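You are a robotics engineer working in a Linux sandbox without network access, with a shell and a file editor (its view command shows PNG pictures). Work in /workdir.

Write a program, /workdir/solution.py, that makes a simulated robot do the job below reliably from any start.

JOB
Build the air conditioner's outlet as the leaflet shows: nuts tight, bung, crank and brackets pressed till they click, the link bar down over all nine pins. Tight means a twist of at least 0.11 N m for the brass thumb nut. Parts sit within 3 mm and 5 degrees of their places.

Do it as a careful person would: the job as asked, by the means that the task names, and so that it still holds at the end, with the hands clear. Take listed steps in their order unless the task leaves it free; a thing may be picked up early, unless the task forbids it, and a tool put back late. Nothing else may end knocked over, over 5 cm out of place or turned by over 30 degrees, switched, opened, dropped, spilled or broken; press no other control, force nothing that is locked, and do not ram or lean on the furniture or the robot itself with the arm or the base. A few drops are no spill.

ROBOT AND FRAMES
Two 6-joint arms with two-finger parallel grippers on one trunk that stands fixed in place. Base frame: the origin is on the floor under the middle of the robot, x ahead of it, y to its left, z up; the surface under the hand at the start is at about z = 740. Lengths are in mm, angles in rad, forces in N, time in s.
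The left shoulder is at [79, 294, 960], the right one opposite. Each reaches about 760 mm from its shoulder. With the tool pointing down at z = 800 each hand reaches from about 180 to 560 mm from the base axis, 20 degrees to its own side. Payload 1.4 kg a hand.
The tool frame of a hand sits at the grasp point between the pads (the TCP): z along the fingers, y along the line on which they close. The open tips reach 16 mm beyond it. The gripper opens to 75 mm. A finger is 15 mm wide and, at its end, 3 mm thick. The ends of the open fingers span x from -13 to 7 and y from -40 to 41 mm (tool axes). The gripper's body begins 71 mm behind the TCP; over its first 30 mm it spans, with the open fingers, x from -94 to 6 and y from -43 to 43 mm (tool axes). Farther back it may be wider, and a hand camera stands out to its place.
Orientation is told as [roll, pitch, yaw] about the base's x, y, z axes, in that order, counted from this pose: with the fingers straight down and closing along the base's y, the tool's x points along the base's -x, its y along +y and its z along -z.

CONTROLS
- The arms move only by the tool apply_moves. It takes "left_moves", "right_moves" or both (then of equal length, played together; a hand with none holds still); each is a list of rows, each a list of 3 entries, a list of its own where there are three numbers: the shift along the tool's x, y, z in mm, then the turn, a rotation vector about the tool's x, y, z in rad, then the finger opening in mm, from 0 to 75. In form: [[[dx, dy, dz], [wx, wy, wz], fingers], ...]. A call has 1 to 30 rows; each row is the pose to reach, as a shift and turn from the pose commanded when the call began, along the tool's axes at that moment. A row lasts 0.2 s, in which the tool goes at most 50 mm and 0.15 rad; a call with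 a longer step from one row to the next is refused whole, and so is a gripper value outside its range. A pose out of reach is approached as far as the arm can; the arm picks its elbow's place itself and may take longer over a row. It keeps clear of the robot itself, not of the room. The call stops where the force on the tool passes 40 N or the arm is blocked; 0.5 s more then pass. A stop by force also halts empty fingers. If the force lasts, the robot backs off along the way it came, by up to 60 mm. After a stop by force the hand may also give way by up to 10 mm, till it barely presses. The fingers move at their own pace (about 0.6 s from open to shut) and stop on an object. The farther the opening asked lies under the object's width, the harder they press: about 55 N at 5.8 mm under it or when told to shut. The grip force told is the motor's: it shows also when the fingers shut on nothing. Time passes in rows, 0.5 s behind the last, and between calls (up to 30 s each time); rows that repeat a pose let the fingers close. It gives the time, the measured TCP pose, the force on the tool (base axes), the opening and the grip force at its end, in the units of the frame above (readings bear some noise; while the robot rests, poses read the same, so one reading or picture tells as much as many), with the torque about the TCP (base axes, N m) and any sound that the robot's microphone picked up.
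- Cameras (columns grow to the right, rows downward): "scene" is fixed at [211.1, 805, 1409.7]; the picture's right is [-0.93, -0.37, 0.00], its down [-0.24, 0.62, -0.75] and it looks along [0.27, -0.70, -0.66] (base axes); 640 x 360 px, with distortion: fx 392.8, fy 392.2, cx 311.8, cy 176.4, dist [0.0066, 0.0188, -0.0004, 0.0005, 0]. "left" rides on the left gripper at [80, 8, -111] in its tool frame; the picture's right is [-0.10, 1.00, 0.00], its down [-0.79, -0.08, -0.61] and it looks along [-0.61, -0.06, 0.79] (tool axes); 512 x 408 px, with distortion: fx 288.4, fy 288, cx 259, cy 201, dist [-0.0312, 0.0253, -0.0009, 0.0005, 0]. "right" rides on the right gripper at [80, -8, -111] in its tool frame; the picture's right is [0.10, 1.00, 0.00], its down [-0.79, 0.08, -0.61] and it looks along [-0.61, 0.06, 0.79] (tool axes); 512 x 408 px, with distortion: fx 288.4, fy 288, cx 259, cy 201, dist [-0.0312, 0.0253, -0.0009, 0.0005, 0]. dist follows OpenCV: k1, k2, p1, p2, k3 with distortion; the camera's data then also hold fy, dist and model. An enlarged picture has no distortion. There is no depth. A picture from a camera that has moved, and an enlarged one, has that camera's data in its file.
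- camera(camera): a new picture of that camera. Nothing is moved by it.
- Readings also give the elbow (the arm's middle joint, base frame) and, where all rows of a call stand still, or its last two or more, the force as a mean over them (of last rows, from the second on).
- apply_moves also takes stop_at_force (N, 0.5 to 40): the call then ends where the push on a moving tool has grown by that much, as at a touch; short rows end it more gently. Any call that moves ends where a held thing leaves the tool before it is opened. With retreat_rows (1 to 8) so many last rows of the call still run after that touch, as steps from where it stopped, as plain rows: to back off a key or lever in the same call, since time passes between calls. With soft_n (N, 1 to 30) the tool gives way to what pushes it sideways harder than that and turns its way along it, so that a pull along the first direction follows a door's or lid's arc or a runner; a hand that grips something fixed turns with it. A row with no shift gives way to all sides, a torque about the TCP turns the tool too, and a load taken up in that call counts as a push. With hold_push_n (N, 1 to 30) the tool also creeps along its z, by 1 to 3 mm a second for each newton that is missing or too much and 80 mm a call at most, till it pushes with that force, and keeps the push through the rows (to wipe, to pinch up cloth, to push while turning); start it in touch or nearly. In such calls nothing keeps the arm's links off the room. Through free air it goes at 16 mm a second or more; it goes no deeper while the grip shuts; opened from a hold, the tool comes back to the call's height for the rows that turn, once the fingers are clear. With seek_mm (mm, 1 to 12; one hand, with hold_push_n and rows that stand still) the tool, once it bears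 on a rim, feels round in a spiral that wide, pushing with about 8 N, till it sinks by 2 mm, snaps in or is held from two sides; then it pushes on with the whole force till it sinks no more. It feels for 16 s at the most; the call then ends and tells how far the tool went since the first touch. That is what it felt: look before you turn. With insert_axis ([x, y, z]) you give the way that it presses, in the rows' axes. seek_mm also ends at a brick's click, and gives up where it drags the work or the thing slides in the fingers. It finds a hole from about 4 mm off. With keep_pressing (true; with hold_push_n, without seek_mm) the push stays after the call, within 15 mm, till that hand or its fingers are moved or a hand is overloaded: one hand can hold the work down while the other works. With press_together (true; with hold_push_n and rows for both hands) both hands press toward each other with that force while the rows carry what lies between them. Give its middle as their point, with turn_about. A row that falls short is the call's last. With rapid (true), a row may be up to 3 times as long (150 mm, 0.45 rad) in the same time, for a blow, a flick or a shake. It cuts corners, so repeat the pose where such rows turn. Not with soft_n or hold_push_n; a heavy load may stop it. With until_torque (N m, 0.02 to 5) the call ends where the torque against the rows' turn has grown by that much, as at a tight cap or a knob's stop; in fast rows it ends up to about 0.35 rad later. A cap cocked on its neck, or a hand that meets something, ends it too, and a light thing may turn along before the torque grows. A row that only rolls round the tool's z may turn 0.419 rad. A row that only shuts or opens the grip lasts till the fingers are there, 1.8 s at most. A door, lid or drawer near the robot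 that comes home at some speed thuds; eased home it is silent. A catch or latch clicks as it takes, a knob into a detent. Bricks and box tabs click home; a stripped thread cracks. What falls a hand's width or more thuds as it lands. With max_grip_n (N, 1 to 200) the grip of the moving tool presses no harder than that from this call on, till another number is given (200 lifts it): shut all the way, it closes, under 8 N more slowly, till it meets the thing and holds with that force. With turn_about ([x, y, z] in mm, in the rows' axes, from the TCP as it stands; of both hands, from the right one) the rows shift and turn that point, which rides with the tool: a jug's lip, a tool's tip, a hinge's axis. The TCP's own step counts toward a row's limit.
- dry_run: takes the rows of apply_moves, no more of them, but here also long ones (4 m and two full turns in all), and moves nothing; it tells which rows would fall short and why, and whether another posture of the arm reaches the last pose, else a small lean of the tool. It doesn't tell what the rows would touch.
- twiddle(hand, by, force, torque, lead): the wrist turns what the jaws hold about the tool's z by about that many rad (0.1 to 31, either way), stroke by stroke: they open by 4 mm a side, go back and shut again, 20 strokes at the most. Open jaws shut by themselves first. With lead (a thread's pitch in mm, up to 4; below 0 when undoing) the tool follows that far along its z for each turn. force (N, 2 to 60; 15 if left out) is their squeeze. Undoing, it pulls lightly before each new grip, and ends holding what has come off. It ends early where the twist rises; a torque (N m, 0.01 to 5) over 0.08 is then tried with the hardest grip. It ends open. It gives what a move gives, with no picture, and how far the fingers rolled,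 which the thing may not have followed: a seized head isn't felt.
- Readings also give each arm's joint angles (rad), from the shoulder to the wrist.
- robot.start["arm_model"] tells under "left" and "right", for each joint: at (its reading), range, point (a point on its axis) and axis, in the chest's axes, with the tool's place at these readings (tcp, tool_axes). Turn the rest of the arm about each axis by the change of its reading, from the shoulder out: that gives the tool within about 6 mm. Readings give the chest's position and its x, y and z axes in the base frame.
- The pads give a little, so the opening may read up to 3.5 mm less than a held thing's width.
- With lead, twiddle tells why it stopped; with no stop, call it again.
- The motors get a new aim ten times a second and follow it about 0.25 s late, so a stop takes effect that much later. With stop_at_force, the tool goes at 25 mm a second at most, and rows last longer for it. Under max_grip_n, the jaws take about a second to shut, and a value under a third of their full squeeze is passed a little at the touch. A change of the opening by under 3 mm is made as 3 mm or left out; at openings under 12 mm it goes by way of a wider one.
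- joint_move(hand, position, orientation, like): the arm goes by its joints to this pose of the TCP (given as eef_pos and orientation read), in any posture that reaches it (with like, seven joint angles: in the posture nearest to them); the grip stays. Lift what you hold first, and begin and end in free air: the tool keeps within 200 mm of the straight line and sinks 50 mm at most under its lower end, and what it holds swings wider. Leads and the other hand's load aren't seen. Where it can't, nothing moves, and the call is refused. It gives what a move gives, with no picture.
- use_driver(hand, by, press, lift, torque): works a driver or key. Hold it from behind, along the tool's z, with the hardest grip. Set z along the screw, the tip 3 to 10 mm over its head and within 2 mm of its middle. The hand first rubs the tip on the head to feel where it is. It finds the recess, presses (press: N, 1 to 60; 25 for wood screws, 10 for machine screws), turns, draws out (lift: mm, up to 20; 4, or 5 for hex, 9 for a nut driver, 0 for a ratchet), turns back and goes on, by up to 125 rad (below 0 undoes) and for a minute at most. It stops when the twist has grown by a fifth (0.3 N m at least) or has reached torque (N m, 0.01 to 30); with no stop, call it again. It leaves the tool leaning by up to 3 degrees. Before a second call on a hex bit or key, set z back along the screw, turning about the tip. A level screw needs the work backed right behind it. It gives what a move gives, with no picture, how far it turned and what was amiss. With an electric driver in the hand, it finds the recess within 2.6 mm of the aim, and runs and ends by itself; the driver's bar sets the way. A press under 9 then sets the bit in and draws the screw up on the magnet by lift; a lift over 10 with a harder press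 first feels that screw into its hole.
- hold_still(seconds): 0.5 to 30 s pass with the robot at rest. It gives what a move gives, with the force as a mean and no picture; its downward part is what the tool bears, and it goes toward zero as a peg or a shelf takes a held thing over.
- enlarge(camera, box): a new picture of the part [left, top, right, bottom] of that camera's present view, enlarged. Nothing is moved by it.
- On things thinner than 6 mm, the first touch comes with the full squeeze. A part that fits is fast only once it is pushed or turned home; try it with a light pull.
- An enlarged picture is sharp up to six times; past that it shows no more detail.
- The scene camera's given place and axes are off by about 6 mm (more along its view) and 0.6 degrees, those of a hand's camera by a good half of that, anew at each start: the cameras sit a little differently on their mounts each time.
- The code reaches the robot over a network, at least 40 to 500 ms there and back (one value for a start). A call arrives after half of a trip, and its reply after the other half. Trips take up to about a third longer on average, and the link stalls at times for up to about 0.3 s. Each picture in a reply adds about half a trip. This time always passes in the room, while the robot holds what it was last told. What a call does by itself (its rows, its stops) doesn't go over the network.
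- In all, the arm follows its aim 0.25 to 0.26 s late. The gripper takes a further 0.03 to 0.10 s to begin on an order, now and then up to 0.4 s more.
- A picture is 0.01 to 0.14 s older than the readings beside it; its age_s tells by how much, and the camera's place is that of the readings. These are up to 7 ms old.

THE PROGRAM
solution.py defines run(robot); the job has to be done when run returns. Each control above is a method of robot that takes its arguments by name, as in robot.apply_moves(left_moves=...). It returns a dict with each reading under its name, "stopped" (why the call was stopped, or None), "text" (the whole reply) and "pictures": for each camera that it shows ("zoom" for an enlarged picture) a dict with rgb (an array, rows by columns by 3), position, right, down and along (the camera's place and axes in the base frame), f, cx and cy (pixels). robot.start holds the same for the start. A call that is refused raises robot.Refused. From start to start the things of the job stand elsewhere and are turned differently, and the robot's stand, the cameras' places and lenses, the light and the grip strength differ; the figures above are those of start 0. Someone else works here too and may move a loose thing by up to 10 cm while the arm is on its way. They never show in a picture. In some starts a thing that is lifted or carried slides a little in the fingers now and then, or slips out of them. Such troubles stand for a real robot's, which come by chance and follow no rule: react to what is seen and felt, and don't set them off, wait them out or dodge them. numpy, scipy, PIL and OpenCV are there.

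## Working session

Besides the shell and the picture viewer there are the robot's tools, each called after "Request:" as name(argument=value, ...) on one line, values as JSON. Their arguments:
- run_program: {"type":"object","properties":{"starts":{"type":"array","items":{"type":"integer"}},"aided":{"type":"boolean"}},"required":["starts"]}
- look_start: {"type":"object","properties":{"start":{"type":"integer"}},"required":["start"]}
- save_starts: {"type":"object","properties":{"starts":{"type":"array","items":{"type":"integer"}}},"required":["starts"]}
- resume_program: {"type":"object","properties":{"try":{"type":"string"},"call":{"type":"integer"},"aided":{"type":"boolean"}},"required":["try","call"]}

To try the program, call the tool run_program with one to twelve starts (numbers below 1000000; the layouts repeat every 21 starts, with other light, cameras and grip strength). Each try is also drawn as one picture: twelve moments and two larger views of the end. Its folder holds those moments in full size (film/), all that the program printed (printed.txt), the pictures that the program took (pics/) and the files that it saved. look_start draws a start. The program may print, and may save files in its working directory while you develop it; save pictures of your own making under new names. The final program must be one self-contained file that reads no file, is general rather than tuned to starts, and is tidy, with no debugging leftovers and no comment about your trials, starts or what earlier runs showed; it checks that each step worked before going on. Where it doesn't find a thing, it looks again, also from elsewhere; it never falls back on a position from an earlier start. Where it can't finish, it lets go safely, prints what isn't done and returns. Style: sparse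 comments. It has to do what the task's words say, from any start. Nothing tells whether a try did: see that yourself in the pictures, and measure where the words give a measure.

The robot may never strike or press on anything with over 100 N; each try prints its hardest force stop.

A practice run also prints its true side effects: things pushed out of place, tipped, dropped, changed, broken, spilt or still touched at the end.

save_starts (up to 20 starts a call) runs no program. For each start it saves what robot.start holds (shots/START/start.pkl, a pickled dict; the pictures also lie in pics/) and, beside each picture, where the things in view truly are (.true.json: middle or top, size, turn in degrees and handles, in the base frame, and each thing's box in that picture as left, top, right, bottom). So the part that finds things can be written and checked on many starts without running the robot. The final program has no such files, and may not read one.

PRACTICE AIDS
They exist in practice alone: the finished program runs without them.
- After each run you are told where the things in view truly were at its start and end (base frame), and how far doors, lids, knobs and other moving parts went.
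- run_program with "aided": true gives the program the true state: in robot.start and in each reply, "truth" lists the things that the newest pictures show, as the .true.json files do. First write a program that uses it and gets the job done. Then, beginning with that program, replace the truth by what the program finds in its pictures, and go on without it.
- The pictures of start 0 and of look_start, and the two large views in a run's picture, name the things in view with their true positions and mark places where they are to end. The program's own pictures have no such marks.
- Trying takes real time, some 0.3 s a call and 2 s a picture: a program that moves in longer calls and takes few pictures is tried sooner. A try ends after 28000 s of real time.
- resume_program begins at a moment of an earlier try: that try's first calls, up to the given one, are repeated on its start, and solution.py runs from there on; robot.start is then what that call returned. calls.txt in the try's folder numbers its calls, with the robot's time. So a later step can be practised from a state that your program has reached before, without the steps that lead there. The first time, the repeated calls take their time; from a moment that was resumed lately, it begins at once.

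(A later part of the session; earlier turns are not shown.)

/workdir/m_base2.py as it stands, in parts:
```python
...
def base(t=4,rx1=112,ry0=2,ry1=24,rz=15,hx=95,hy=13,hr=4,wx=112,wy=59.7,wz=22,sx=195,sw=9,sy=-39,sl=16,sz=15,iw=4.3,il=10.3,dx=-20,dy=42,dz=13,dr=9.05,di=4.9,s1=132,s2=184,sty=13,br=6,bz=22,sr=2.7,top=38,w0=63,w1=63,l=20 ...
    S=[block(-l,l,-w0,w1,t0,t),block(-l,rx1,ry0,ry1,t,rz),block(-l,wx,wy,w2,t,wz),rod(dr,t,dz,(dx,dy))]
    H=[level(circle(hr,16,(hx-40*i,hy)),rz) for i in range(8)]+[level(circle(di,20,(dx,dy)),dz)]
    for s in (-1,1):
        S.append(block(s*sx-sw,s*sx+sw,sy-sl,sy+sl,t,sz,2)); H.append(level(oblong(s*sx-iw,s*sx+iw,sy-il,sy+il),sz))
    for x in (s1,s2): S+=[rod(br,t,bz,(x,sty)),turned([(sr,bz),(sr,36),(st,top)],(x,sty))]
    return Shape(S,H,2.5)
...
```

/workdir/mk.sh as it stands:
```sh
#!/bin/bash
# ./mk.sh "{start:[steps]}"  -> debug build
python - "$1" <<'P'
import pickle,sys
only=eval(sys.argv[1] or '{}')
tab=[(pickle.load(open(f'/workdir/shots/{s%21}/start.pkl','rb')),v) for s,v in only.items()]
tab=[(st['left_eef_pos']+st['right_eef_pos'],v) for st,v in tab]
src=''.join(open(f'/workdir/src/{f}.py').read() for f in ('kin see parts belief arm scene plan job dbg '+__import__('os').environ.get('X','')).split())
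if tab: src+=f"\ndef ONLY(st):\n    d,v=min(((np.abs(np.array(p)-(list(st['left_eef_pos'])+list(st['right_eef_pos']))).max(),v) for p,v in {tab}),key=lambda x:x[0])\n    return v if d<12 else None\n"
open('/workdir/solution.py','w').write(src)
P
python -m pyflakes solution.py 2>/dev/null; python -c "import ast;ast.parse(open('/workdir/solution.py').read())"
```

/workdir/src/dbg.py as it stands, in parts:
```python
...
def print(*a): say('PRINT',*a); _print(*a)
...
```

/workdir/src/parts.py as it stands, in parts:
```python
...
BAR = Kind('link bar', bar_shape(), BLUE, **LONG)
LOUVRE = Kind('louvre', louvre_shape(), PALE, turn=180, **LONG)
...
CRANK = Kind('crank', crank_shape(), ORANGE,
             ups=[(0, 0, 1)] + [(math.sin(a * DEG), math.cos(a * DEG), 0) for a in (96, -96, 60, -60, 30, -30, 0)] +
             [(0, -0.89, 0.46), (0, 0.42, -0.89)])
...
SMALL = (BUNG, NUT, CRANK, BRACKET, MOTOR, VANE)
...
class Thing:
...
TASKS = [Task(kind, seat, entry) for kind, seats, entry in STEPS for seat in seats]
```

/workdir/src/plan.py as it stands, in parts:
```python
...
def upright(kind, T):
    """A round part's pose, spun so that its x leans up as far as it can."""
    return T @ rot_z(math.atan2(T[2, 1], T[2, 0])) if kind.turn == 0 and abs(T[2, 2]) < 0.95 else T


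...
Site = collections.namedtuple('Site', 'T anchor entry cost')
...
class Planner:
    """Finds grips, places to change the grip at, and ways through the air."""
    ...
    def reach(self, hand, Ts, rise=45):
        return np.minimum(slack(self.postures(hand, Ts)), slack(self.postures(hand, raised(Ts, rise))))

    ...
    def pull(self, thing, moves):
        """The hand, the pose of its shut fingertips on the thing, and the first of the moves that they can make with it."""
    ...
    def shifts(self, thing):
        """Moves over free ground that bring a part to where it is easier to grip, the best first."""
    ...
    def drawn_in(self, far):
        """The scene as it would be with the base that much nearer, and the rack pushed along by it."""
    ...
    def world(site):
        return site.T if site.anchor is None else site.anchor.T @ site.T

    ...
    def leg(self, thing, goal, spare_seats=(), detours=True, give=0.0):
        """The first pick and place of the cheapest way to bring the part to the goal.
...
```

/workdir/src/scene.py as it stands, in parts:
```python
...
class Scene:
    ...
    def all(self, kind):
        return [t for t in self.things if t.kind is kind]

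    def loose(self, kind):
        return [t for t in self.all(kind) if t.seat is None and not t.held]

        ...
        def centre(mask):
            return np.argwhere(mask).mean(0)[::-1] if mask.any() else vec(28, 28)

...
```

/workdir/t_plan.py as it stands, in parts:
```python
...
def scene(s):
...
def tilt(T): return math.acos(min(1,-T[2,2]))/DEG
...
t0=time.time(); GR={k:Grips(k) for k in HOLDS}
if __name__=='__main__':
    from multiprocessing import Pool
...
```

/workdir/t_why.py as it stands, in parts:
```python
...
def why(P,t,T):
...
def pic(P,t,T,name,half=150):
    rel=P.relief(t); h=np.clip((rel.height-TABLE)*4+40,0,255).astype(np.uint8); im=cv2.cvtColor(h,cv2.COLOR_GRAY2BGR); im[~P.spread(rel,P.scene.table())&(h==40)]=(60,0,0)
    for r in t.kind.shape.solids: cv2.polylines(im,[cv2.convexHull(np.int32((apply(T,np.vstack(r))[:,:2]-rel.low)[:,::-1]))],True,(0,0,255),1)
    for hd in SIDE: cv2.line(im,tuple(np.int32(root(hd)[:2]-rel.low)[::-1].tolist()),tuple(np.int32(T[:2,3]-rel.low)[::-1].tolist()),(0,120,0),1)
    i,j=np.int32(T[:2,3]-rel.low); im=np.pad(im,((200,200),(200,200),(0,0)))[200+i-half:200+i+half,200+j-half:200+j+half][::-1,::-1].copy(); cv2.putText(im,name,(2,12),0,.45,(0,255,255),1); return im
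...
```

```bash
cd /workdir && cat src/kin.py src/arm.py
```

```text
import collections
import contextlib
import copy
import functools
import math
import numpy as np
import cv2
from scipy.spatial.transform import Rotation

DEG = math.pi / 180
TABLE = 740.0
MM_DEG = np.array([1, 1, 1, DEG, DEG, DEG])
UP = np.array([0.0, 0.0, 1.0])
SIDE = {'left': 1.0, 'right': -1.0}


# ---------------------------------------------------------------- poses

def vec(*a):
    return np.array(a, float)


def unit(v):
    return v / max(np.linalg.norm(v), 1e-12)


def wrap(a, period=2 * math.pi):
    return (a + period / 2) % period - period / 2


def pose(p=(0, 0, 0), R=None):
    T = np.eye(4)
    T[:3, 3] = p
    if R is not None:
        T[:3, :3] = R
    return T


def shift(x=0.0, y=0.0, z=0.0):
    return pose((x, y, z))


def rot_x(a):
    c, s = math.cos(a), math.sin(a)
    return np.array([[1, 0, 0, 0], [0, c, -s, 0], [0, s, c, 0], [0, 0, 0, 1.0]])


def rot_y(a):
    c, s = math.cos(a), math.sin(a)
    return np.array([[c, 0, s, 0], [0, 1, 0, 0], [-s, 0, c, 0], [0, 0, 0, 1.0]])


def rot_z(a):
    c, s = math.cos(a), math.sin(a)
    return np.array([[c, -s, 0, 0], [s, c, 0, 0], [0, 0, 1, 0], [0, 0, 0, 1.0]])


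def inv(T):
    return pose(-T[:3, :3].T @ T[:3, 3], T[:3, :3].T)


def apply(T, pts):
    return np.asarray(pts, float) @ T[:3, :3].T + T[:3, 3]


def exp(x):
    return pose(x[:3], cv2.Rodrigues(np.array(x[3:6], float))[0])


def log(T):
    return np.concatenate([T[:3, 3], Rotation.from_matrix(T[:3, :3]).as_rotvec()])


def gap(A, B):
    d = log(inv(A) @ B)
    return np.linalg.norm(d[:3]), np.linalg.norm(d[3:])


def between(A, B, step, turn):
    """Poses that lead from A to B in steps of at most that many mm and rad."""
    d = log(inv(A) @ B)
    n = int(max(np.linalg.norm(d[:3]) / step, np.linalg.norm(d[3:]) / turn)) + 1
    return [A @ exp(d * (i + 1) / n) for i in range(n)]


def heading(T):
    return math.atan2(T[1, 0], T[0, 0])


def raised(T, dz):
    return shift(z=dz) @ T


def tilt(T):
    return math.acos(min(abs(T[2, 2]), 1))


DOWN = rot_y(math.pi)


def aimed(p, yaw=0.0, pitch=0.0, roll=0.0):
    """A tool pose, in degrees from pointing straight down; pitch lowers the camera's side."""
    return pose(p) @ rot_z(yaw * DEG) @ rot_y(-pitch * DEG) @ rot_x(roll * DEG) @ DOWN


# ---------------------------------------------------------------- kinematics

Q_LOW = vec(-2.58, -1.536, 0.24, -1.536, -1.536, -2.059)
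Q_HIGH = vec(2.58, 2.059, 3.054, 1.536, 1.536, 2.059)
UPPER, FORE, BEND = 264.0, math.hypot(245, 60), math.atan2(60, 245)
# Stretched farther than this, the arm's friction reads as a large force.
LEAST_BEND = 0.29


def root(hand):
    return vec(60, 300 * SIDE[hand], 960)


def shoulder_distance(hand, p):
    return np.linalg.norm((p - root(hand))[:2])


def nearest_hand(p):
    return 'left' if p[1] > 0 else 'right'


def frames(hand, q):
    a = pose(root(hand)) @ rot_z(q[0])
    b = a @ shift(x=20) @ rot_y(q[1])
    c = b @ shift(z=UPPER) @ rot_y(q[2])
    d = c @ shift(-60, 0, 245) @ rot_y(q[3])
    e = d @ shift(z=74) @ rot_x(q[4])
    f = e @ rot_z(q[5])
    return a, b, c, d, e, f, f @ shift(44, 0, 166.3)


def forward(hand, q):
    return frames(hand, q)[-1]


def joints(hand, T):
    """Joint angles that give the tool pose or poses T; where it is too far, the nearly stretched arm."""
    w = T[..., :3, 3] - 166.3 * T[..., :3, 2] - 44 * T[..., :3, 0] - root(hand)
    q1 = np.arctan2(w[..., 1], w[..., 0])
    c, s = np.cos(q1)[..., None], np.sin(q1)[..., None]
    ahead, aside, up = c * T[..., 0, :3] + s * T[..., 1, :3], c * T[..., 1, :3] - s * T[..., 0, :3], T[..., 2, :3]
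    pitch = np.arctan2(ahead[..., 2], up[..., 2]) % (2 * math.pi)
    r = np.hypot(w[..., 0], w[..., 1]) - 20 - 74 * np.sin(pitch)
    z = w[..., 2] - 74 * np.cos(pitch)
    e = np.arccos(np.clip((r * r + z * z - UPPER ** 2 - FORE ** 2) / (2 * UPPER * FORE), -1, math.cos(LEAST_BEND)))
    q2 = np.arctan2(r, z) - np.arctan2(FORE * np.sin(e), UPPER + FORE * np.cos(e))
    return np.stack([q1, q2, e + BEND, pitch - q2 - e - BEND, -np.arcsin(np.clip(aside[..., 2], -1, 1)),
                     np.arctan2(aside[..., 0], aside[..., 1])], -1)


def slack(q):
    """How far (rad) a posture is from the nearest joint limit or the stretched arm."""
    room = np.minimum(q - Q_LOW, Q_HIGH - q)
    room[..., 2] = np.minimum(1.8 * (math.cos(LEAST_BEND) - np.cos(q[..., 2] - BEND)), Q_HIGH[2] - q[..., 2])
    return room.min(-1)


def read_joints(hand, reply):
    a = reply[hand + '_joint angles']
    s = -SIDE[hand]
    return vec(s * a[0], a[1], a[3], a[4], s * (a[5] - math.pi / 2), s * a[6])


def read_pose(hand, reply):
    R = Rotation.from_euler('xyz', reply[hand + '_orientation']).as_matrix()
    return pose(reply[hand + '_eef_pos'], R) @ DOWN


def camera_pose(picture):
    axes = np.array([picture['right'], picture['down'], picture['along']]).T
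    return pose(picture['position'], Rotation.from_matrix(axes).as_matrix())


# ---------------------------------------------------------------- one arm

STIFFNESS = vec(300, 420, 380, 14, 13, 10.2)
SCATTER = np.diag((vec(0.6, 0.6, 0.9, 0.25, 0.25, 0.25) * MM_DEG) ** 2)
PLAY, NEAR_ENOUGH = 0.0025, 0.0007


class Arm:
    """Moves one hand to true poses and takes its pictures.

    The first joint has play: read and sent tell where its link stands, and its motor is led by that much."""

    def __init__(self, robot, hand, belief):
        self.robot, self.hand, self.belief = robot, hand, belief
        self.clicked = self.dropped = False
        self.link = read_joints(hand, robot.start)[0]
        self.note(robot.start)
        self.sent, self.lead, self.doubt = self.read, self.ahead, 2 * SCATTER
        self.opening = 75.0
        self.held = None

    def note(self, reply):
        self.reply = reply
        self.clicked |= 'snap' in reply['text']
        self.dropped |= 'left the tool' in reply['text']
        read, self.q = read_pose(self.hand, reply), read_joints(self.hand, reply)
        motor = joints(self.hand, read)[0]
        self.q[0] = self.link = np.clip(self.link, motor - PLAY, motor + PLAY)
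        self.ahead = motor - self.link
        self.read = self.spun(read, -self.ahead)
        self.width = reply[self.hand + '_opening']
        self.force = vec(*reply[self.hand + '_force'])

    def spun(self, T, angle):
        return about(root(self.hand), vec(0, 0, 0, 0, 0, angle)) @ T

    def pose(self):
        return self.read @ self.belief.error(self.hand, self.q)

    def aim(self, T):
        """The pose to command so that the hand truly comes to T."""
        q = self.q
        for _ in range(4):
            R = T @ inv(self.belief.error(self.hand, q))
            q = joints(self.hand, R)
        return forward(self.hand, q)

    def play(self, poses, opening=None, **how):
        """Commands these poses, a row each; says whether the hand got through them."""
        if opening is not None:
            self.opening = float(min(max(opening, 0), 75))
        poses = [T for A, B in zip([self.sent] + poses, poses) for T in between(A, B, 45, 0.14)]
        for chunk in (poses[i:i + 30] for i in range(0, len(poses), 30)):
            origin, steps, link = self.spun(self.sent, self.lead), [], self.link
            self.lead = 0.0
            for T, turn in zip(chunk, joints(self.hand, np.array(chunk))[:, 0]):
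                if abs(turn - link) > NEAR_ENOUGH:
                    if (turn - link) * self.lead < 0:
                        self.link = link
                    self.lead, link = math.copysign(PLAY, turn - link), turn
                steps.append(log(inv(origin) @ self.spun(T, self.lead)))
            for a, b in zip(steps, steps[1:]):
                turn = np.linalg.norm(b[3:])
                if turn > 2 and a[3:] @ b[3:] < 0:
                    b[3:] *= 1 - 2 * math.pi / turn
            rows = [[s[:3].tolist(), s[3:].tolist(), self.opening] for s in steps]
            self.note(self.robot.apply_moves(**{self.hand + '_moves': rows}, **how))
            if self.reply['stopped'] or 'out of reach' in self.reply['text']:
                self.sent, self.lead, self.doubt = self.read, self.ahead, 4 * SCATTER
                return not self.reply['stopped'] and gap(self.read, chunk[-1])[0] < 3
            J = carried(np.eye(3), self.sent[:3, 3], chunk[-1][:3, 3])
            self.sent, self.doubt = chunk[-1], J @ self.doubt @ J.T + 0.02 * SCATTER
        return True

    def trim(self):
        """Rows count from the last command, which isn't told; a hand at rest in free air shows it."""
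        read = self.spun(self.read, self.ahead - self.lead)
        miss = np.concatenate([(read - self.sent)[:3, 3], log(read @ inv(self.sent))[3:]])
        if miss @ np.linalg.solve(self.doubt + SCATTER, miss) > 50:
            self.doubt = self.doubt + np.outer(miss, miss)
        gain = self.doubt @ np.linalg.inv(self.doubt + SCATTER)
        self.sent = about(self.sent[:3, 3], gain @ miss) @ self.sent
        self.doubt = self.doubt - gain @ self.doubt

    def stir(self, T, rows):
        """Rows that barely move: the motors close in on their aim only while it changes."""
        return [raised(T, 0.1 * (i % 2)) for i in range(rows, 0, -1)][1:] + [T] if rows else []

    def line(self, T, step=25.0, stir=0, opening=None, **how):
        B = self.aim(T)
        return self.play(between(self.sent, B, step, step / 150) + self.stir(B, stir), opening, **how)

    def swing(self, qs, stir=0, opening=None):
        """Goes by the joints through the postures qs."""
        poses, qa = [], joints(self.hand, self.sent)
        for qb in qs:
            far, turn = np.max([gap(forward(self.hand, qa + (qb - qa) * t), forward(self.hand, qa + (qb - qa) * (t + 0.1)))
                                for t in np.arange(10) / 10], 0)
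            n = int(max(far / 4.0, turn / 0.0135)) + 1
            poses += [forward(self.hand, qa + (qb - qa) * (i + 1) / n) for i in range(n)]
            qa = qb
        return not poses or self.play(poses + self.stir(poses[-1], stir), opening)

    def fingers(self, opening, rows=1, **how):
        return self.play([self.sent] * rows, opening, **how)

    def leverage(self, q, point):
        """The joints' torques for a push of one newton straight down at the point."""
        _, points, axes = joint_lines(self.hand, q)
        return -np.cross(axes, point - points)[:, 2] / 1000

    def press(self, point, most, travel):
        """Pushes straight down at the point, ever harder, till a snap is heard. Joints and links give
        way aslant, so each joint is led on by as much as it will yield."""
        rest, flex = self.sent, self.belief.flex(self.hand)
        torque = self.leverage(joints(self.hand, rest), point)
        local = apply(inv(self.pose()), point)
        drive, sunk, push = 0.0, 0.0, max(self.force[2], 0)

        def lean(wanted):
            nonlocal drive, push
            drive += 0.6 * (wanted - push)
            ok = self.swing([joints(self.hand, raised(rest, -sunk)) + torque * (drive / STIFFNESS + wanted * flex)])
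            push = max(self.force[2], 0)
            return ok

        for _ in range(30):
            if self.clicked or push > most or not lean(min(push + 6, most + 2)):
                break
            true = forward(self.hand, joints(self.hand, self.read) - torque * push * flex)
            sunk = np.clip(apply(rest, local)[2] - apply(true, local)[2], 0, travel)
        if not self.reply['stopped']:
            for _ in range(6):
                if push > 3.5:
                    lean(max(push - 15, 0) * 0.8)
        return self.clicked

    def sees(self, p):
        local = apply(inv(self.pose() @ self.belief.mount(self.hand)), p)
        return 60 < local[2] < 260 and (np.abs(local[:2]) < vec(0.65, 0.5) * local[2]).all()

    def look(self, points=None, most=5.0):
        """A picture; with points, one enlarged as far as they all stay in it."""
        zoom = 1.0
        if points is not None:
            local = apply(inv(self.pose() @ self.belief.mount(self.hand)), points)
            uv = np.clip(local[:, :2] / np.maximum(local[:, 2:], 20) * self.lens[0] + self.lens[1], 0, self.lens[2])
            zoom = min(most, (self.lens[2] / (np.ptp(uv, axis=0) + 1)).min())
        if zoom < 1.25:
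            picture = self.robot.camera(camera=self.hand)['pictures'][self.hand]
        else:
            half = self.lens[2] / 2 / zoom
            middle = np.clip((uv.min(0) + uv.max(0)) / 2, half, self.lens[2] - half)
            box = np.concatenate([middle - half, middle + half]).tolist()
            picture = self.robot.enlarge(camera=self.hand, box=box)['pictures']['zoom']
        view = View(picture, self.belief.mount(self.hand))
        view.hand, view.q, view.read, view.opening, view.load = self.hand, self.q, self.read, self.width, self.held
        view.blocked = silhouette(gripper_solids(self.width), view, np.eye(4), 2 + zoom)
        self.belief.move_to(self.hand, self.q)
        view.T = self.belief.camera(view)
        return view

    @property
    def lens(self):
        picture = self.robot.start['pictures'][self.hand]
        return picture['f'], vec(picture['cx'], picture['cy']), vec(*picture['rgb'].shape[1::-1])
```

```bash
cd /workdir && cat > /tmp/w7.py <<'E'
import sys; sys.path.insert(0,'/workdir')
from t_why import *
S=scene(7); P=Planner(S); P.grips=GR.get; t=S.all(CRANK)[0]; T=upright(CRANK,t.T)
print(T.round(2), why(P,t,T))
goal=Site(TASKS[4].seat,S.base,TASKS[4].entry,0)
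print(TASKS[4].kind.name, P.leg(t,goal,(),give=6.0))
print(P.shifts(t)[:3]); print(P.pull(t,P.shifts(t)))
cv2.imwrite('v/a.jpg',cv2.resize(pic(P,t,T,'7'),None,fx=2,fy=2))
E
time python /tmp/w7.py; grep -n -A12 "FIT crank" runs/025_start7/out.txt | cut -c1-220 | head -40
```

```text
[[  -0.46    0.81    0.37  605.9 ]
 [   0.18   -0.32    0.93 -376.07]
 [   0.87    0.5     0.    751.2 ]
 [   0.      0.      0.      1.  ]] r r551 n347 reach160 room0 both0 allowed0 bestroom-7.5 bestease-9.00
crank None
[]
None
454:1011 c496 FIT crank [158.   13.   25.6] cpu80
455-1011 c497     v159 see base 0.99/158 s0 [ 0.1 -0.   0.   0.  -0.1 -0. ] 
456-1011 c498     v160 see base 0.99/150 s1 [ 0.2  0.   0.1  0.1 -0.  -0. ] 
457-1011 c498     v160 see motor 0.89/43 s0 [ 0.2  0.9  0.1 -0.1  0.1 -0.6] 
458-1011 c498  measure motor [157.2  13.8   4.6] [-0.1 -0.1 -0.3] ray [ 7.1 -2.   6.8] base [563.2 -52.3] -90.6
459-1011 c498    misfit [0.6 0.5]
460-1019 c500       trim [ 0.3 -0.4  1.2] 0.6
461-1019 c502     v162 see crank 0.53/84 s1 [-3.   1.8  1.4  0.4 -0.7 -1. ] BAD
462-1019 c502   examine crank False [ 605.6 -379.8  751. ] y158 t90 w0.00
463-1026 c503       trim [ 1.1 -0.4 -0.1] 0.4
464-1026 c504     v163 see base 0.98/59 s0 [ 0.2  0.3 -0.   0.  -0.   0. ] 
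465-1026 c505     v164 see crank 0.98/126 s3 [ 2.1 -0.7  1.9 -0.8 -1.1  3.5] 
466-1026 c505   examine crank True [ 602.6 -379.8  761.9] y-17 t90 w1.03
real	0m6.877s
user	0m7.048s
sys	0m0.168s
```

```bash
cd /workdir && ./mk.sh "" && cat mock.py | head -120
```

```text
"""python mock.py start [steps] [trouble]: crude stand-in for the robot, to shake out logic errors"""
import sys,os,pickle
os.environ['OMP_NUM_THREADS']='1'
START=int(sys.argv[1]); STEPSEL=eval(sys.argv[2]) if len(sys.argv)>2 else None; TROUBLE=float(sys.argv[3]) if len(sys.argv)>3 else 0
sys.argv=sys.argv[:1]
import t_plan
S0=t_plan.scene(START%21 if START%21<20 else 0); LAY=[(t.kind.name,t.T) for t in S0.things]; OUTL=S0.outline
d=f'/tmp/mock{START}'; os.system(f'rm -rf {d}'); os.makedirs(d); os.chdir(d)
exec(compile(''.join(open(f'/workdir/src/{f}.py').read() for f in 'kin see parts belief arm scene plan job dbg'.split()),'all.py','exec'))
open('all.py','w').write(''.join(open(f'/workdir/src/{f}.py').read() for f in 'kin see parts belief arm scene plan job dbg'.split()))
cv2.setNumThreads(1)
RGB={PALE:(215,215,212),DARK:(34,34,36),WOOD:(150,105,62),BRASS:(190,150,45),ORANGE:(230,110,20),RED:(190,30,30),BLUE:(30,90,190)}
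def ONLY(st): return STEPSEL
class Mock:
    class Refused(Exception): pass
    def __init__(s):
        s.rng=np.random.default_rng(START); st=pickle.load(open(f'/workdir/shots/{START%21}/start.pkl','rb')); K={k.name:k for k in KINDS}
        s.things=[Thing(K[n],T) for n,T in LAY]; s.base=[t for t in s.things if t.kind is BASE][0]
        s.base.T=shift(*s.base.T[:2,3],740)@rot_z(heading(s.base.T))
        s.B=Belief(st); s.B.x=s.B.x+.7*np.linalg.cholesky(s.B.P+1e-14*np.eye(90))@s.rng.standard_normal(90)
        for h in SIDE: s.B.x[s.B.part(h,Belief.LOCAL)]=0
        s.T={h:read_pose(h,st) for h in SIDE}; s.op={h:75. for h in SIDE}; s.held={h:None for h in SIDE}; s.F={h:np.zeros(3) for h in SIDE}; s.t=0; s.pic0=st['pictures']; s.cmd=dict(s.T)
        s.start=dict(s.reply(),pictures=st['pictures'])
    link={}
    def true(s,h):
        m=joints(h,s.T[h])[0]; s.link[h]=np.clip(s.link.get(h,m),m-.0025,m+.0025); T=about(root(h),vec(0,0,0,0,0,s.link[h]-m))@s.T[h]
        return T@s.B.error(h,joints(h,T))
    def reply(s,stopped=None,extra=''):
        r=dict(time=s.t,stopped=stopped,text='time'+extra)
        for h in SIDE:
            q=joints(h,s.T[h]); g=-SIDE[h]
            r.update({h+'_eef_pos':s.T[h][:3,3].tolist(),h+'_orientation':Rotation.from_matrix((s.T[h]@DOWN)[:3,:3]).as_euler('xyz').tolist(),h+'_force':s.F[h].tolist(),h+'_ft_torque':[0,0,0],h+'_opening':s.op[h],h+'_grip_force':0,h+'_joint angles':[g*q[0],q[1],0,q[2],q[3],g*q[4]+math.pi/2,g*q[5]]})
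        return r
    def seat(s,t):
        for k,seats,e in STEPS0:
            for z in seats:
                if k is t.kind and np.linalg.norm((t.T-s.base.T@z)[:2,3])<2.5: return s.base.T@z
    def floor(s,t):
        z=s.seat(t)
        if z is not None: return z[2,3]-t.T[2,3]+getattr(t,'up',{NUT:5.8,BUNG:4.5,CRANK:3,BRACKET:3}.get(t.kind,0))
        if t.kind in(BAR,LOUVRE): return 758-t.T[2,3]
        f=740
        for b in s.things:
            if b.kind in BOARDS:
                p=apply(inv(b.T),t.middle() if t.T[2,2]<.9 else t.T[:3,3])
                if (np.abs(p)<b.kind.high)[:2].all(): f=740+min([BOARDS[b.kind]]+[z for x,y,r,z in HOLLOWS.get(b.kind,()) if math.hypot(p[0]-x,p[1]-y)<r])
        return f-apply(t.T,t.kind.shape.corners)[:,2].min()
    def apply_moves(s,left_moves=None,right_moves=None,until_torque=None,**k):
        h='left' if left_moves else 'right'; rows=left_moves or right_moves; assert 0<len(rows)<=30; A=s.cmd[h]; prev=A; s.t+=.7; extra=''
        for d,w,op in rows:
            T=A@exp(np.r_[d,w]); g=gap(prev,T); assert g[0]<=50 and g[1]<=.15 and 0<=op<=75,('refused',g); prev=T; s.t+=.2
            q=joints(h,T); s.cmd[h]=T; old=s.true(h); s.T[h]=forward(h,np.clip(q,Q_LOW,Q_HIGH)); s.F[h]=np.zeros(3); t=s.held[h]
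            if gap(s.T[h],T)[0]>2: say('MOCK short',gap(s.T[h],T)); s.cmd[h]=s.T[h]
            if t:
                t.T=s.true(h)@t.G; pen=s.floor(t)
                if t.kind is NUT and s.seat(t) is not None and pen>-1 and until_torque:
                    t.up=getattr(t,'up',5.8)+wrap(heading(s.true(h))-heading(old))/2/math.pi
                    if t.up<0: t.up=0; return s.reply('torque','\nstopped: torque')
                elif pen>0:
                    s.F[h]=vec(0,0,pen*5); t.T=raised(t.T,pen); s.T[h]=raised(s.T[h],pen*.5)
                    if pen>4 and t.kind in CLICKING and s.seat(t) is not None and not hasattr(t,'up'): t.up=0; extra='\nheard: snap'
                elif pen<-30 and s.rng.random()<TROUBLE/100:
                    if s.rng.random()<.5: say('MOCK slide'); t.G=exp(vec(1,0,1,0,.04,0)*s.rng.normal(size=6))@t.G
                    else:
                        say('MOCK drop'); t.T=shift(*t.T[:2,3],800)@rot_z(s.rng.random()*6)@t.kind.rests[min(1,len(t.kind.rests)-1)] if t.kind in SMALL else t.T; t.T=raised(t.T,s.floor(t)); s.held[h]=None; s.op[h]=0; return s.reply('left','\nstopped: the held thing left the tool')
            if t and op>s.op[h]+1: t.T=raised(t.T,s.floor(t)); s.held[h]=t=None
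            if not t:
                if op<s.op[h]:
                    for c in s.things:
                        if c.kind in HOLDS and np.linalg.norm(c.middle()-s.true(h)[:3,3])<c.kind.radius+20:
                            p=apply(inv(s.true(h))@c.T,c.kind.shape.points); p=p[(np.abs(p[:,1])<s.op[h]/2+1)&(p[:,2]<15.5)&(p[:,2]>-11)&(p[:,0]<7)&(p[:,0]>np.interp(p[:,2],(-11,16),(-26,-5)))]
                            if len(p) and np.ptp(p[:,1])>op: c.G=shift(y=-(p[:,1].max()+p[:,1].min())/2)@inv(s.true(h))@c.T; c.T=s.true(h)@c.G; s.held[h]=c; op=np.ptp(p[:,1])-1.6; break
                    if s.held[h] is None and op<30 and TROUBLE==0 and op==0: say('MOCK shut on nothing')
                s.op[h]=op
        if not s.held[h] and s.rng.random()<TROUBLE/60:
            c=min((c for c in s.things if c.kind in SMALL and s.seat(c) is None),key=lambda c:gap(c.T,s.T[h])[0],default=None)
            if c and 90<gap(c.T,s.T[h])[0]<250: a=s.rng.random()*6.3; c.T=shift(70*math.cos(a),70*math.sin(a))@c.T; c.T=raised(c.T,s.floor(c)); say('MOCK moved',c.kind.name,c.T[:3,3])
        s.true(h)
        return s.reply(None,extra)
    def camera(s,camera): return dict(pictures={camera:s.render(camera,(0,0,512,408))})
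    def enlarge(s,camera,box): return dict(pictures={'zoom':s.render(camera,box)})
    def render(s,h,box):
        p0=s.pic0[h]; k=512/(box[2]-box[0]); f=p0['f']*k; c=(vec(p0['cx'],p0['cy'])-box[:2])*k; W=s.true(h); C=inv(W@s.B.mount(h)); im=np.full((816,1024,3),120,np.uint8)
        def poly(P,col):
            if P[:,2].min()<8:
                out=[]
                for a,b in zip(P,np.roll(P,-1,0)):
                    if a[2]>=8: out.append(a)
                    if (a[2]>=8)!=(b[2]>=8): out.append(a+(b-a)*(8-a[2])/(b[2]-a[2]))
                P=np.array(out)
            if len(P)>2: cv2.fillConvexPoly(im,np.int32(np.clip(((P[:,:2]/P[:,2:]*f+c)*2-.5),-6e4,6e4)*8),col,cv2.LINE_8,3)
        def solid(rings,T,col):
            R=apply(C@T,np.array(rings)); mid=R.mean((0,1))
            u=R[...,:2]/np.maximum(R[...,2:],8)*f+c
            if (u.max((0,1))<0).any() or (u.min((0,1))>(512,408)).any(): return
            N=np.roll(R,-1,1); faces=[R[0],R[-1]]+list(np.stack([R[:-1],N[:-1],N[1:],R[1:]],2).reshape(-1,4,3))
            for P in faces:
                n=np.cross(P[len(P)//2]-P[0],P[-len(P)//4]-P[len(P)//4]); n=unit(n)*np.sign(n@(P.mean(0)-mid))
                if n@P[0]<0: poly(P,[x*(.72+.28*(C[:3,:3].T@n)@vec(-.3,.3,.9)) for x in col])
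        poly(apply(C,level(OUTL,740)),(85,120,100)); eye=inv(C)[:3,3]; items=[]
        for t in s.things:
            for i,r in enumerate(t.kind.shape.solids):
                m=apply(t.T,np.mean(r,(0,1))); low=t.kind is LEAFLET or t.kind in BOARDS and (i==0 or np.ptp(np.array(r)[...,:2],axis=(0,1)).max()>25)
                items.append((m[2]-1e3*low,r,t.T,RGB[t.kind.colour],None))
            if t.kind.shape.rim.any():
                E=t.kind.shape.edges; E=E[E[:,12]>0]; a=0
                for b in range(len(E)):
                    if np.allclose(E[b,3:6],E[a,:3]):
                        if (t.T[:3,:3]@E[a,6:9])@(eye-t.T[:3,3])>0: items.append((apply(t.T,E[a,:3])[2]+.1-1e3*(t.kind in BOARDS and len(E[a:b])!=19),None,t.T,[x*.4 for x in RGB[t.kind.colour]],E[a:b+1,:3]))
                        a=min(b+1,len(E)-1)
        items+=[(3000,r,np.eye(4),(25,25,25),None) for r in BEAM.solids]+[(2000+i,r,W,(22,22,24),None) for i,r in enumerate(gripper_solids(s.op[h])[:6])]
        for z,r,T,col,hole in sorted(items,key=lambda i:i[0]): solid(r,T,col) if hole is None else poly(apply(C@T,hole),col)
        im=cv2.resize(im,(512,408),interpolation=cv2.INTER_AREA)+s.rng.normal(0,1.5,(408,512,3)); R=s.T[h]@s.B.told[h]
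        return dict(rgb=np.clip(im,0,255).astype(np.uint8),position=R[:3,3],right=R[:3,0],down=R[:3,1],along=R[:3,2],f=f,cx=c[0],cy=c[1])
STEPS0=STEPS
R=Mock(); run(R)
say('TRUE',[(t.kind.name,(log(inv(R.seat(t))@t.T)/MM_DEG).round(1).tolist()) for t in R.things if R.seat(t) is not None])
```

```bash
cd /workdir && (timeout 560 python mock.py 2 "[0,8]" > /tmp/m2.log 2>&1 &) ; timeout 560 python mock.py 17 "[4,5,6]" 0.3 > /tmp/m17.log 2>&1; sleep 5; tail -n 20 /tmp/m2.log /tmp/m17.log; grep -n "haul\|shortfall\|Traceback\|Error\|refuges\|FITTED" /tmp/mock2/out.txt /tmp/mock17/out.txt | cut -c1-200
```

```text
==> /tmp/m2.log <==

==> /tmp/m17.log <==
not done: bung
not done: motor
not done: nut
not done: nut
not done: crank
not done: bracket
not done: bracket
not done: louvre
/tmp/mock2/out.txt:50:  79 c51  shortfall 96
/tmp/mock2/out.txt:51:  79 c51  haul 104 ('right', '[ 652.4 -188.   764.1] y-178 t35', np.float64(18.0))
/tmp/mock2/out.txt:113: 171 c105  shortfall 0
/tmp/mock2/out.txt:174: 249 c157  refuges [('[ 371.6 -389.5  740. ] y0 t0', 0, np.float64(4.5)), ('[368. 280. 740.] y0 t0', 0, np.float64(4.7))]
/tmp/mock2/out.txt:243: 341 c216  refuges [('[ 371.5 -389.7  740. ] y-0 t0', 0, np.float64(4.6)), ('[368. 280. 740.] y0 t0', 0, np.float64(4.7))]
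/tmp/mock17/out.txt:50:  79 c51  shortfall 0
/tmp/mock17/out.txt:93: 117 c83 FITTED vane base [574.3 105.6 739.9] y-90 t0
/tmp/mock17/out.txt:130: 152 c111 FITTED vane base [574.3 105.5 739.9] y-89 t0
/tmp/mock17/out.txt:167: 185 c139 FITTED vane base [574.3 105.6 739.9] y-89 t0
/tmp/mock17/out.txt:204: 222 c167 FITTED vane base [574.2 105.6 739.9] y-89 t0
/tmp/mock17/out.txt:240: 256 c194 FITTED vane base [573.7 105.5 739.9] y-90 t0
/tmp/mock17/out.txt:277: 295 c223 FITTED vane base [573.8 105.6 739.9] y-90 t0
/tmp/mock17/out.txt:343: 364 c277 FITTED vane base [573.6 105.6 739.9] y-90 t0
/tmp/mock17/out.txt:409: 433 c330 FITTED vane base [573.8 105.5 739.9] y-90 t0
/tmp/mock17/out.txt:465: 447 c355  shortfall 24
/tmp/mock17/out.txt:466: 447 c355  haul 32 ('right', '[535.5 -89.8 765.2] y-180 t15', np.float64(18.0))
/tmp/mock17/out.txt:564: 573 c434 FITTED link bar base [541.2 106.3 740. ] y-89 t0
```

```bash
cd /workdir && sed -n 440,475p /tmp/mock17/out.txt | cut -c1-200; echo; sed -n 50,75p /tmp/mock2/out.txt | cut -c1-200; tail -n 5 /tmp/mock2/out.txt | cut -c1-200
```

```text
 441 c344    misfit [0.7 0.4]
 441 c344    misfit [0.7 0.4]
 441 c345     v155 see base 0.83/183 s0 [-0. -0. -0. -0. -0. -0.] 
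 441 c346     v156 see base 0.69/149 s0 [ 0. -0. -0. -0.  0. -0.] 
 441 c346     v156 see vane 0.92/107 s0 [-0.2 -0.1  0.3  0.  -0.4  0. ] 
 441 c346  measure vane [54.6 13.2  5.5] [0.5 0.  0.2] ray [-0.5 -6.6  7.5] base [573.7 105.7] -89.5
 441 c346    misfit [0.5 0.6]
 441 c346    misfit [0.5 0.6]
 441 c347     v157 see base 0.84/183 s0 [-0. -0. -0. -0.  0. -0.] 
 441 c348     v158 see base 0.69/105 s0 [-0.1 -0.   0.  -0.   0.   0. ] 
 441 c348     v158 see vane 0.94/126 s0 [ 0.  -0.2 -0.  -0.   0.1 -0.2] 
 441 c348  measure vane [14.7 13.1  5.5] [ 0.7 -0.   0.1] ray [ 1.4 -6.5  7.4] base [573.6 105.7] -89.5
 441 c348    misfit [0.3 0.7]
 441 c348    misfit [0.3 0.7]
 444 c350       trim [0. 0. 0.] 0.0
 444 c351     v159 see base 0.70/127 s0 [-0.2 -0.2 -0.  -0.   0.1  0. ] 
 444 c352     v160 see base 0.60/130 s0 [ 0.  -0.1 -0.1  0.   0.  -0. ] 
 444 c352     v160 see vane 0.91/102 s0 [-0.3 -0.   0.6 -0.  -0.5 -0. ] 
 444 c352  measure vane [-25.2  12.9   5.8] [0.7 0.  0. ] ray [-0.1 -5.7  8.2] base [573.8 105.5] -89.5
 444 c352    misfit [0.2 0.9]
 444 c352    misfit [0.2 0.9]
 444 c352 FIT link bar [-13.5  30.   60.8] cpu188
 447 c354       trim [ 0.  0. -0.] 0.0
 447 c355     v161 see base 0.87/65 s1 [-0.4  0.2  0.   0.  -0.   0. ] 
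 447 c355     v161 see link bar 0.86/118 s1 [0.1 0.1 0.6 0.4 0.  0.1] 
 447 c355  shortfall 24
 447 c355  haul 32 ('right', '[535.5 -89.8 765.2] y-180 t15', np.float64(18.0))
 452 c356     ! l F [0. 0. 0.] M [0, 0, 0] z990.0 w 75.0
 452 c356       trim [-0. -0.  0.] 0.0
 453 c357     ! r F [0. 0. 0.] M [0, 0, 0] z989.9 w 32.0
 458 c358     ! r F [0. 0. 0.] M [0, 0, 0] z810.2 w 32.0
 458 c358       trim [-0.  0.  0.] 0.0
 458 c359     v162 see base 0.87/158 s0 [-0.6  0.4 -0.2 -0.   0.1 -0. ] 
 461 c360     ! r F [0. 0. 0.] M [0, 0, 0] z783.2 w 32.0
 461 c360       trim [0. 0. 0.] 0.0
 461 c361     v163 see base 0.86/147 s0 [-0.1  0.  -0.1 -0.   0.  -0. ] 

  79 c51  shortfall 96
  79 c51  haul 104 ('right', '[ 652.4 -188.   764.1] y-178 t35', np.float64(18.0))
  79 c52     ! r F [0. 0. 0.] M [0, 0, 0] z979.2 w 32.0
  84 c53     ! r F [0. 0. 0.] M [0, 0, 0] z809.1 w 32.0
  84 c53       trim [0. 0. 0.] 0.0
  84 c54     v27 see base 0.70/226 s0 [ 0.3  0.1 -0.4 -0.  -0.  -0.1] 
  87 c55     ! r F [0. 0. 0.] M [0, 0, 0] z782.1 w 32.0
  87 c55       trim [ 0. -0.  0.] 0.0
  87 c56     v28 see base 0.68/214 s0 [ 0.  -0.  -0.1 -0.  -0.  -0. ] 
  90 c57     ! r F [0. 0. 0.] M [0, 0, 0] z764.1 w 32.0
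  90 c57       trim [-0.  0. -0.] 0.0
  90 c58     ! r F [0. 0. 0.] M [0, 0, 0] z764.1 w 16.428879899905915
  97 c59     ! r F [0.  0.  1.6] M [0, 0, 0] z764.2 w 16.428879899905915
 100 c60     ! r F [0.  0.  1.5] M [0, 0, 0] z764.2 w 16.428879899905915
 101 c61     ! r F [0.  0.  0.8] M [0, 0, 0] z764.3 w 16.428879899905915
 102 c62     ! r F [0. 0. 0.] M [0, 0, 0] z764.2 w 32.0
 105 c63     ! r F [0. 0. 0.] M [0, 0, 0] z809.2 w 32.0
 105 c64     v29 see base 0.80/202 s0 [ 0.2 -0.1  0.4  0.  -0.1  0. ] 
 105 c64   forget rack [491.8  23.5 740.1] y81 t0
 105 c64   forget link bar [446.2  30.5 758. ] y-99 t0
 105 c64   forget louvre [518.   19.2 757.7] y81 t1
 108 c65       trim [-0.  0. -0.] 0.0
 111 c67       trim [-0.  0.  0.] 0.0
 113 c69       trim [ 0.  0. -0.] 0.0
 116 c71       trim [ 0.  0. -0.] 0.0
 118 c73       trim [-0.  0. -0.] 0.0
 385 c245    release w 15.445947003523601
 391 c248       trim [ 0. -0.  0.] 0.0
 391 c249     v96 see base 0.59/97 s0 [ 0.2  0.3  0.4  0.  -0.1  0. ] BAD
 391 c250     v97 see bung 0.87/77 s0 [-0.  -0.   0.3  0.2 -0.  -0.1] 
 391 c250   examine bung True [372.2 -52.5 740. ] y-0 t0 w1.47
```

```bash
cd /workdir && cat > t_margin.py <<'E'
from t_plan import *
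def one(s):
    S=scene(s); P=Planner(S); P.grips=GR.get; out=[]
    things=S.things
    for kind in (BAR,LOUVRE):
        i=[t.kind for t in TASKS].index(kind); task=TASKS[i]
        S.things=[t for t in things if t.kind not in SMALL+(BAR,)*(kind is LOUVRE)]+[Thing(t.kind,seat=t.seat) for t in TASKS[:i]]
        t=S.loose(kind)[0]; goal=Site(task.seat,S.base,task.entry,0); row=[]
        for far in (-36,-24,-12,-6,0,12,24,48,100):
            with P.drawn_in(far):
                l=P.leg(t,goal); row.append('%4.1f%s'%(l.cost,l.hand[0]) if l else '  -  ')
        out.append(kind.name[:3]+' '+' '.join(row))
    return '%2d %s '%(s,S.base.T[:2,3].round())+' | '.join(out)
if __name__=='__main__':
    from multiprocessing import Pool
    cv2.setNumThreads(1)
    for r in Pool(2).imap(one,range(20)): print(r,flush=True)
E
pkill -f mock.py; time python t_margin.py
```

```text
 0 [517.  44.] lin  6.3l  4.4l  4.1l  4.1l  4.1l  3.8l  3.6l  3.2l  3.2l | lou  4.5l  3.9l  3.9l  3.9l  3.9l  3.9l  3.9l  3.9l  3.9l
 1 [474. 103.] lin  3.6l  3.3l  3.2l  3.2l  3.2l  3.2l  3.2l  3.2l  7.2l | lou  4.0l  4.0l  4.0l  4.0l  4.0l  4.0l  4.0l  4.0l  3.7r
 2 [692.   9.] lin   -     -     -     -     -     -     -     -   11.3l | lou   -     -     -     -     -     -     -     -    7.0l
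 3 [574. -40.] lin   -     -     -     -   12.0r  8.4r  6.1r  4.9r  3.7r | lou  6.9r  6.1r  5.7r  5.5r  5.2r  4.7r  4.3r  4.0r  3.9l
 4 [548. -64.] lin  3.6r  3.2r  3.2r  3.2r  3.2r  3.2r  3.2r  3.2r  3.4r | lou   -     -     -     -     -     -    7.4r  5.5r  4.6r
 5 [499.  61.] lin  6.9r  6.4r  5.0l  4.4l  4.0l  3.6l  3.2l  3.2l  3.6l | lou  3.9l  3.9l  3.9l  3.9l  3.9l  3.9l  3.9l  3.9l  3.9l
 6 [502. -24.] lin  7.2l  6.2r  5.5r  5.0r  4.8r  4.2r  3.9r  3.6l  3.2l | lou  4.5r  4.2r  4.1l  4.0l  4.0l  3.9l  3.9l  3.9l  3.9l
 7 [569. -46.] lin   -     -     -   11.6r 10.3l  9.3l  8.3l  5.0r  3.7r | lou   -    6.8r  5.8r  5.4r  5.0r  4.7r  4.0r  4.0r  4.0l
 8 [470.  29.] lin  4.2l  3.9l  3.6l  3.4l  3.4l  3.2l  3.2l  3.2l  9.0l | lou  4.0l  4.0l  4.0l  4.0l  4.0l  4.0l  4.0l  4.0l  4.0l
 9 [509. 114.] lin  6.3l  4.9l  3.8l  3.6l  3.4l  3.2l  3.2l  3.2l  3.2l | lou  4.0l  4.0l  4.0l  4.0l  4.0l  4.0l  4.0l  4.0l  4.0l
10 [466. -39.] lin  4.6r  4.2r  3.9r  3.7r  3.7r  3.6r  3.6l  3.3l  7.9l | lou  4.0r  4.0r  3.9l  3.9l  3.9l  3.9l  3.9l  3.9l  3.9l
11 [471.  51.] lin  4.2l  3.6l  3.4l  3.3l  3.2l  3.2l  3.2l  3.2l  7.2l | lou  4.0l  4.0l  4.0l  4.0l  4.0l  4.0l  4.0l  4.0l  4.0l
12 [540. 124.] lin   -   11.6l  7.1l  5.0l  3.7l  3.2l  3.2l  3.2l  3.2l | lou  3.9l  3.9l  3.9l  3.9l  3.9l  3.9l  3.9l  3.9l  3.9l
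13 [506. -23.] lin  8.2l  6.5r  5.6r  5.3r  5.0r  4.6r  4.2l  3.6l  3.2l | lou  4.3r  4.3r  4.2r  4.0l  4.0l  3.9l  3.9l  3.9l  3.9l
14 [527.  98.] lin 11.1l  8.1l  4.2l  3.6l  3.6l  3.6l  3.4l  3.2l  3.2l | lou  4.0l  4.0l  4.0l  4.0l  4.0l  4.0l  4.0l  4.0l  4.0r
15 [577.  97.] lin   -   12.0l 10.2l 10.2l 10.2l  9.7l  9.7l  3.4l  3.2l | lou  8.2l  6.1l  5.0l  4.7l  4.0l  4.0l  4.0l  4.0l  4.0l
16 [516.  68.] lin  8.1l  5.2l  4.7l  4.6l  4.2l  3.7l  3.4l  3.2l  3.2l | lou  4.0l  4.0l  4.0l  4.0l  4.0l  4.0l  4.0l  4.0l  3.7r
17 [572. 112.] lin   -     -     -     -   11.6l 11.1l  6.2l  3.6l  3.2l | lou  6.0l  4.6l  4.3l  4.0l  3.9l  3.9l  3.9l  3.9l  3.9l
18 [476. 100.] lin  3.6l  3.4l  3.2l  3.2l  3.2l  3.2l  3.2l  3.2l  7.2l | lou  3.9l  3.9l  3.9l  3.9l  3.9l  3.9l  3.9l  3.9l  3.9l
19 [522.  33.] lin  7.7l  6.1l  5.2l  5.0l  4.7l  4.2l  3.9l  3.4l  3.2l | lou  4.8l  4.5l  4.4l  4.4l  4.3l  4.3l  4.3l  3.7r  3.7r
real	2m54.138s
user	4m39.663s
sys	0m23.175s
```

```bash
cd /workdir && cat > /tmp/w15.py <<'E'
import sys; sys.path.insert(0,'/workdir')
from t_plan import *
for s in (15,7,17,3):
    S=scene(s); P=Planner(S); P.grips=GR.get; things=S.things; kind=BAR
    i=[t.kind for t in TASKS].index(kind); task=TASKS[i]
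    S.things=[t for t in things if t.kind not in SMALL+(BAR,)*(kind is LOUVRE)]+[Thing(t.kind,seat=t.seat) for t in TASKS[:i]]
    t=S.loose(kind)[0]; goal=Site(task.seat,S.base,task.entry,0)
    for far in (0,12,24,30,36,42,48):
        with P.drawn_in(far):
            l=P.leg(t,goal)
            if l:
                A=t.T@l.G; B=P.world(l.site)@l.onto@l.G
                print(s,far,'%.1f'%l.cost,l.hand,l.centre.round(),l.width.round(1),'tilt %.0f'%tilt(A),'ease',P.reach(l.hand,np.array([A,B])).round(2),B[:3,3].round())
E
python /tmp/w15.py; grep -h "carry link bar" runs/025_start*/out.txt | cut -c1-200
```

```text
15 0 10.2 left [-32.  -0.  10.] 23.4 tilt 30 ease [0.78 0.36] [603. 142. 824.]
15 12 9.7 left [-32.  -0.  10.] 23.4 tilt 25 ease [0.87 0.22] [592. 142. 824.]
15 24 9.7 left [-32.  -0.  10.] 23.4 tilt 25 ease [0.86 0.36] [580. 142. 824.]
15 30 6.8 left [-31.  -0.   6.] 14.0 tilt 25 ease [0.35 0.08] [578. 145. 814.]
15 36 4.7 left [-32.  -0.   6.] 14.0 tilt 20 ease [0.32 0.11] [572. 147. 818.]
15 42 3.8 left [-31.  -0.   6.] 14.0 tilt 15 ease [0.27 0.15] [566. 144. 815.]
15 48 3.4 left [-32.  -0.   6.] 14.0 tilt 10 ease [0.23 0.17] [560. 143. 815.]
7 0 10.3 left [-112.   -0.    6.] 14.0 tilt 35 ease [0.1  0.09] [592.  88. 816.]
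7 12 9.3 left [-112.   -0.    6.] 14.0 tilt 45 ease [0.84 0.14] [580.  86. 812.]
7 24 8.3 left [-32.  -0.   6.] 14.0 tilt 50 ease [0.85 0.17] [572.   9. 815.]
7 30 7.8 left [-112.   -0.    6.] 14.0 tilt 35 ease [0.95 0.16] [562.  85. 813.]
7 36 7.0 right [48.  0.  6.] 14.0 tilt 25 ease [0.18 0.09] [565. -83. 814.]
7 42 5.7 right [48.  0.  6.] 14.0 tilt 20 ease [0.14 0.11] [559. -82. 814.]
7 48 5.0 right [48.  0.  6.] 14.0 tilt 15 ease [0.1  0.11] [553. -82. 815.]
17 0 11.6 left [-112.   -0.   10.] 23.4 tilt 20 ease [0.74 0.11] [599. 237. 825.]
17 12 11.1 left [-112.   -0.   10.] 23.4 tilt 20 ease [0.74 0.27] [587. 237. 825.]
17 24 6.2 left [-31.  -0.   6.] 14.0 tilt 25 ease [0.25 0.1 ] [577. 161. 814.]
17 30 4.5 left [-31.  -0.   6.] 14.0 tilt 15 ease [0.18 0.09] [571. 160. 815.]
17 36 3.6 left [-31.  -0.   6.] 14.0 tilt 15 ease [0.17 0.17] [565. 160. 815.]
17 42 3.6 left [-31.  -0.   6.] 14.0 tilt 15 ease [0.17 0.25] [559. 160. 815.]
17 48 3.6 left [-31.  -0.   6.] 14.0 tilt 15 ease [0.16 0.33] [553. 160. 815.]
3 0 12.0 right [48. -0. 10.] 23.4 tilt 30 ease [0.81 0.08] [597. -76. 824.]
3 12 8.4 right [48. -0.  6.] 14.0 tilt 50 ease [0.72 0.16] [589. -83. 812.]
3 24 6.1 right [48. -0.  6.] 14.0 tilt 25 ease [0.17 0.16] [577. -80. 814.]
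3 30 5.0 right [48. -0.  6.] 14.0 tilt 20 ease [0.15 0.14] [571. -82. 818.]
3 36 4.8 right [48. -0.  6.] 14.0 tilt 20 ease [0.15 0.16] [565. -82. 818.]
3 42 4.8 right [48. -0.  6.] 14.0 tilt 15 ease [0.11 0.14] [559. -79. 815.]
3 48 4.9 right [48. -0.  6.] 14.0 tilt 15 ease [0.1  0.13] [553. -79. 815.]
1529 c792  carry link bar right w14.0 cost3.7 from [269.1 -97.  772.8] y-87 t10 to [500.3 -77.  814.5] y-90 t10 base
1629 c826  carry link bar left w14.0 cost3.2 from [263.2  67.4 774.1] y91 t5 to [502.1  89.7 814.7] y87 t5 base
1766 c881  carry link bar left w14.0 cost3.8 from [319.  132.6 773.1] y-90 t15 to [552.1 137.4 814.4] y-92 t15 base
2086 c1013  carry link bar left w14.0 cost3.9 from [314.8  61.2 773.1] y91 t20 to [533.4 103.7 814.4] y96 t20 base
1933 c978  carry link bar right w14.0 cost3.3 from [341.6 -47.7 773.1] y-85 t5 to [ 516.8 -103.1  814.8] y90 t5 base
```

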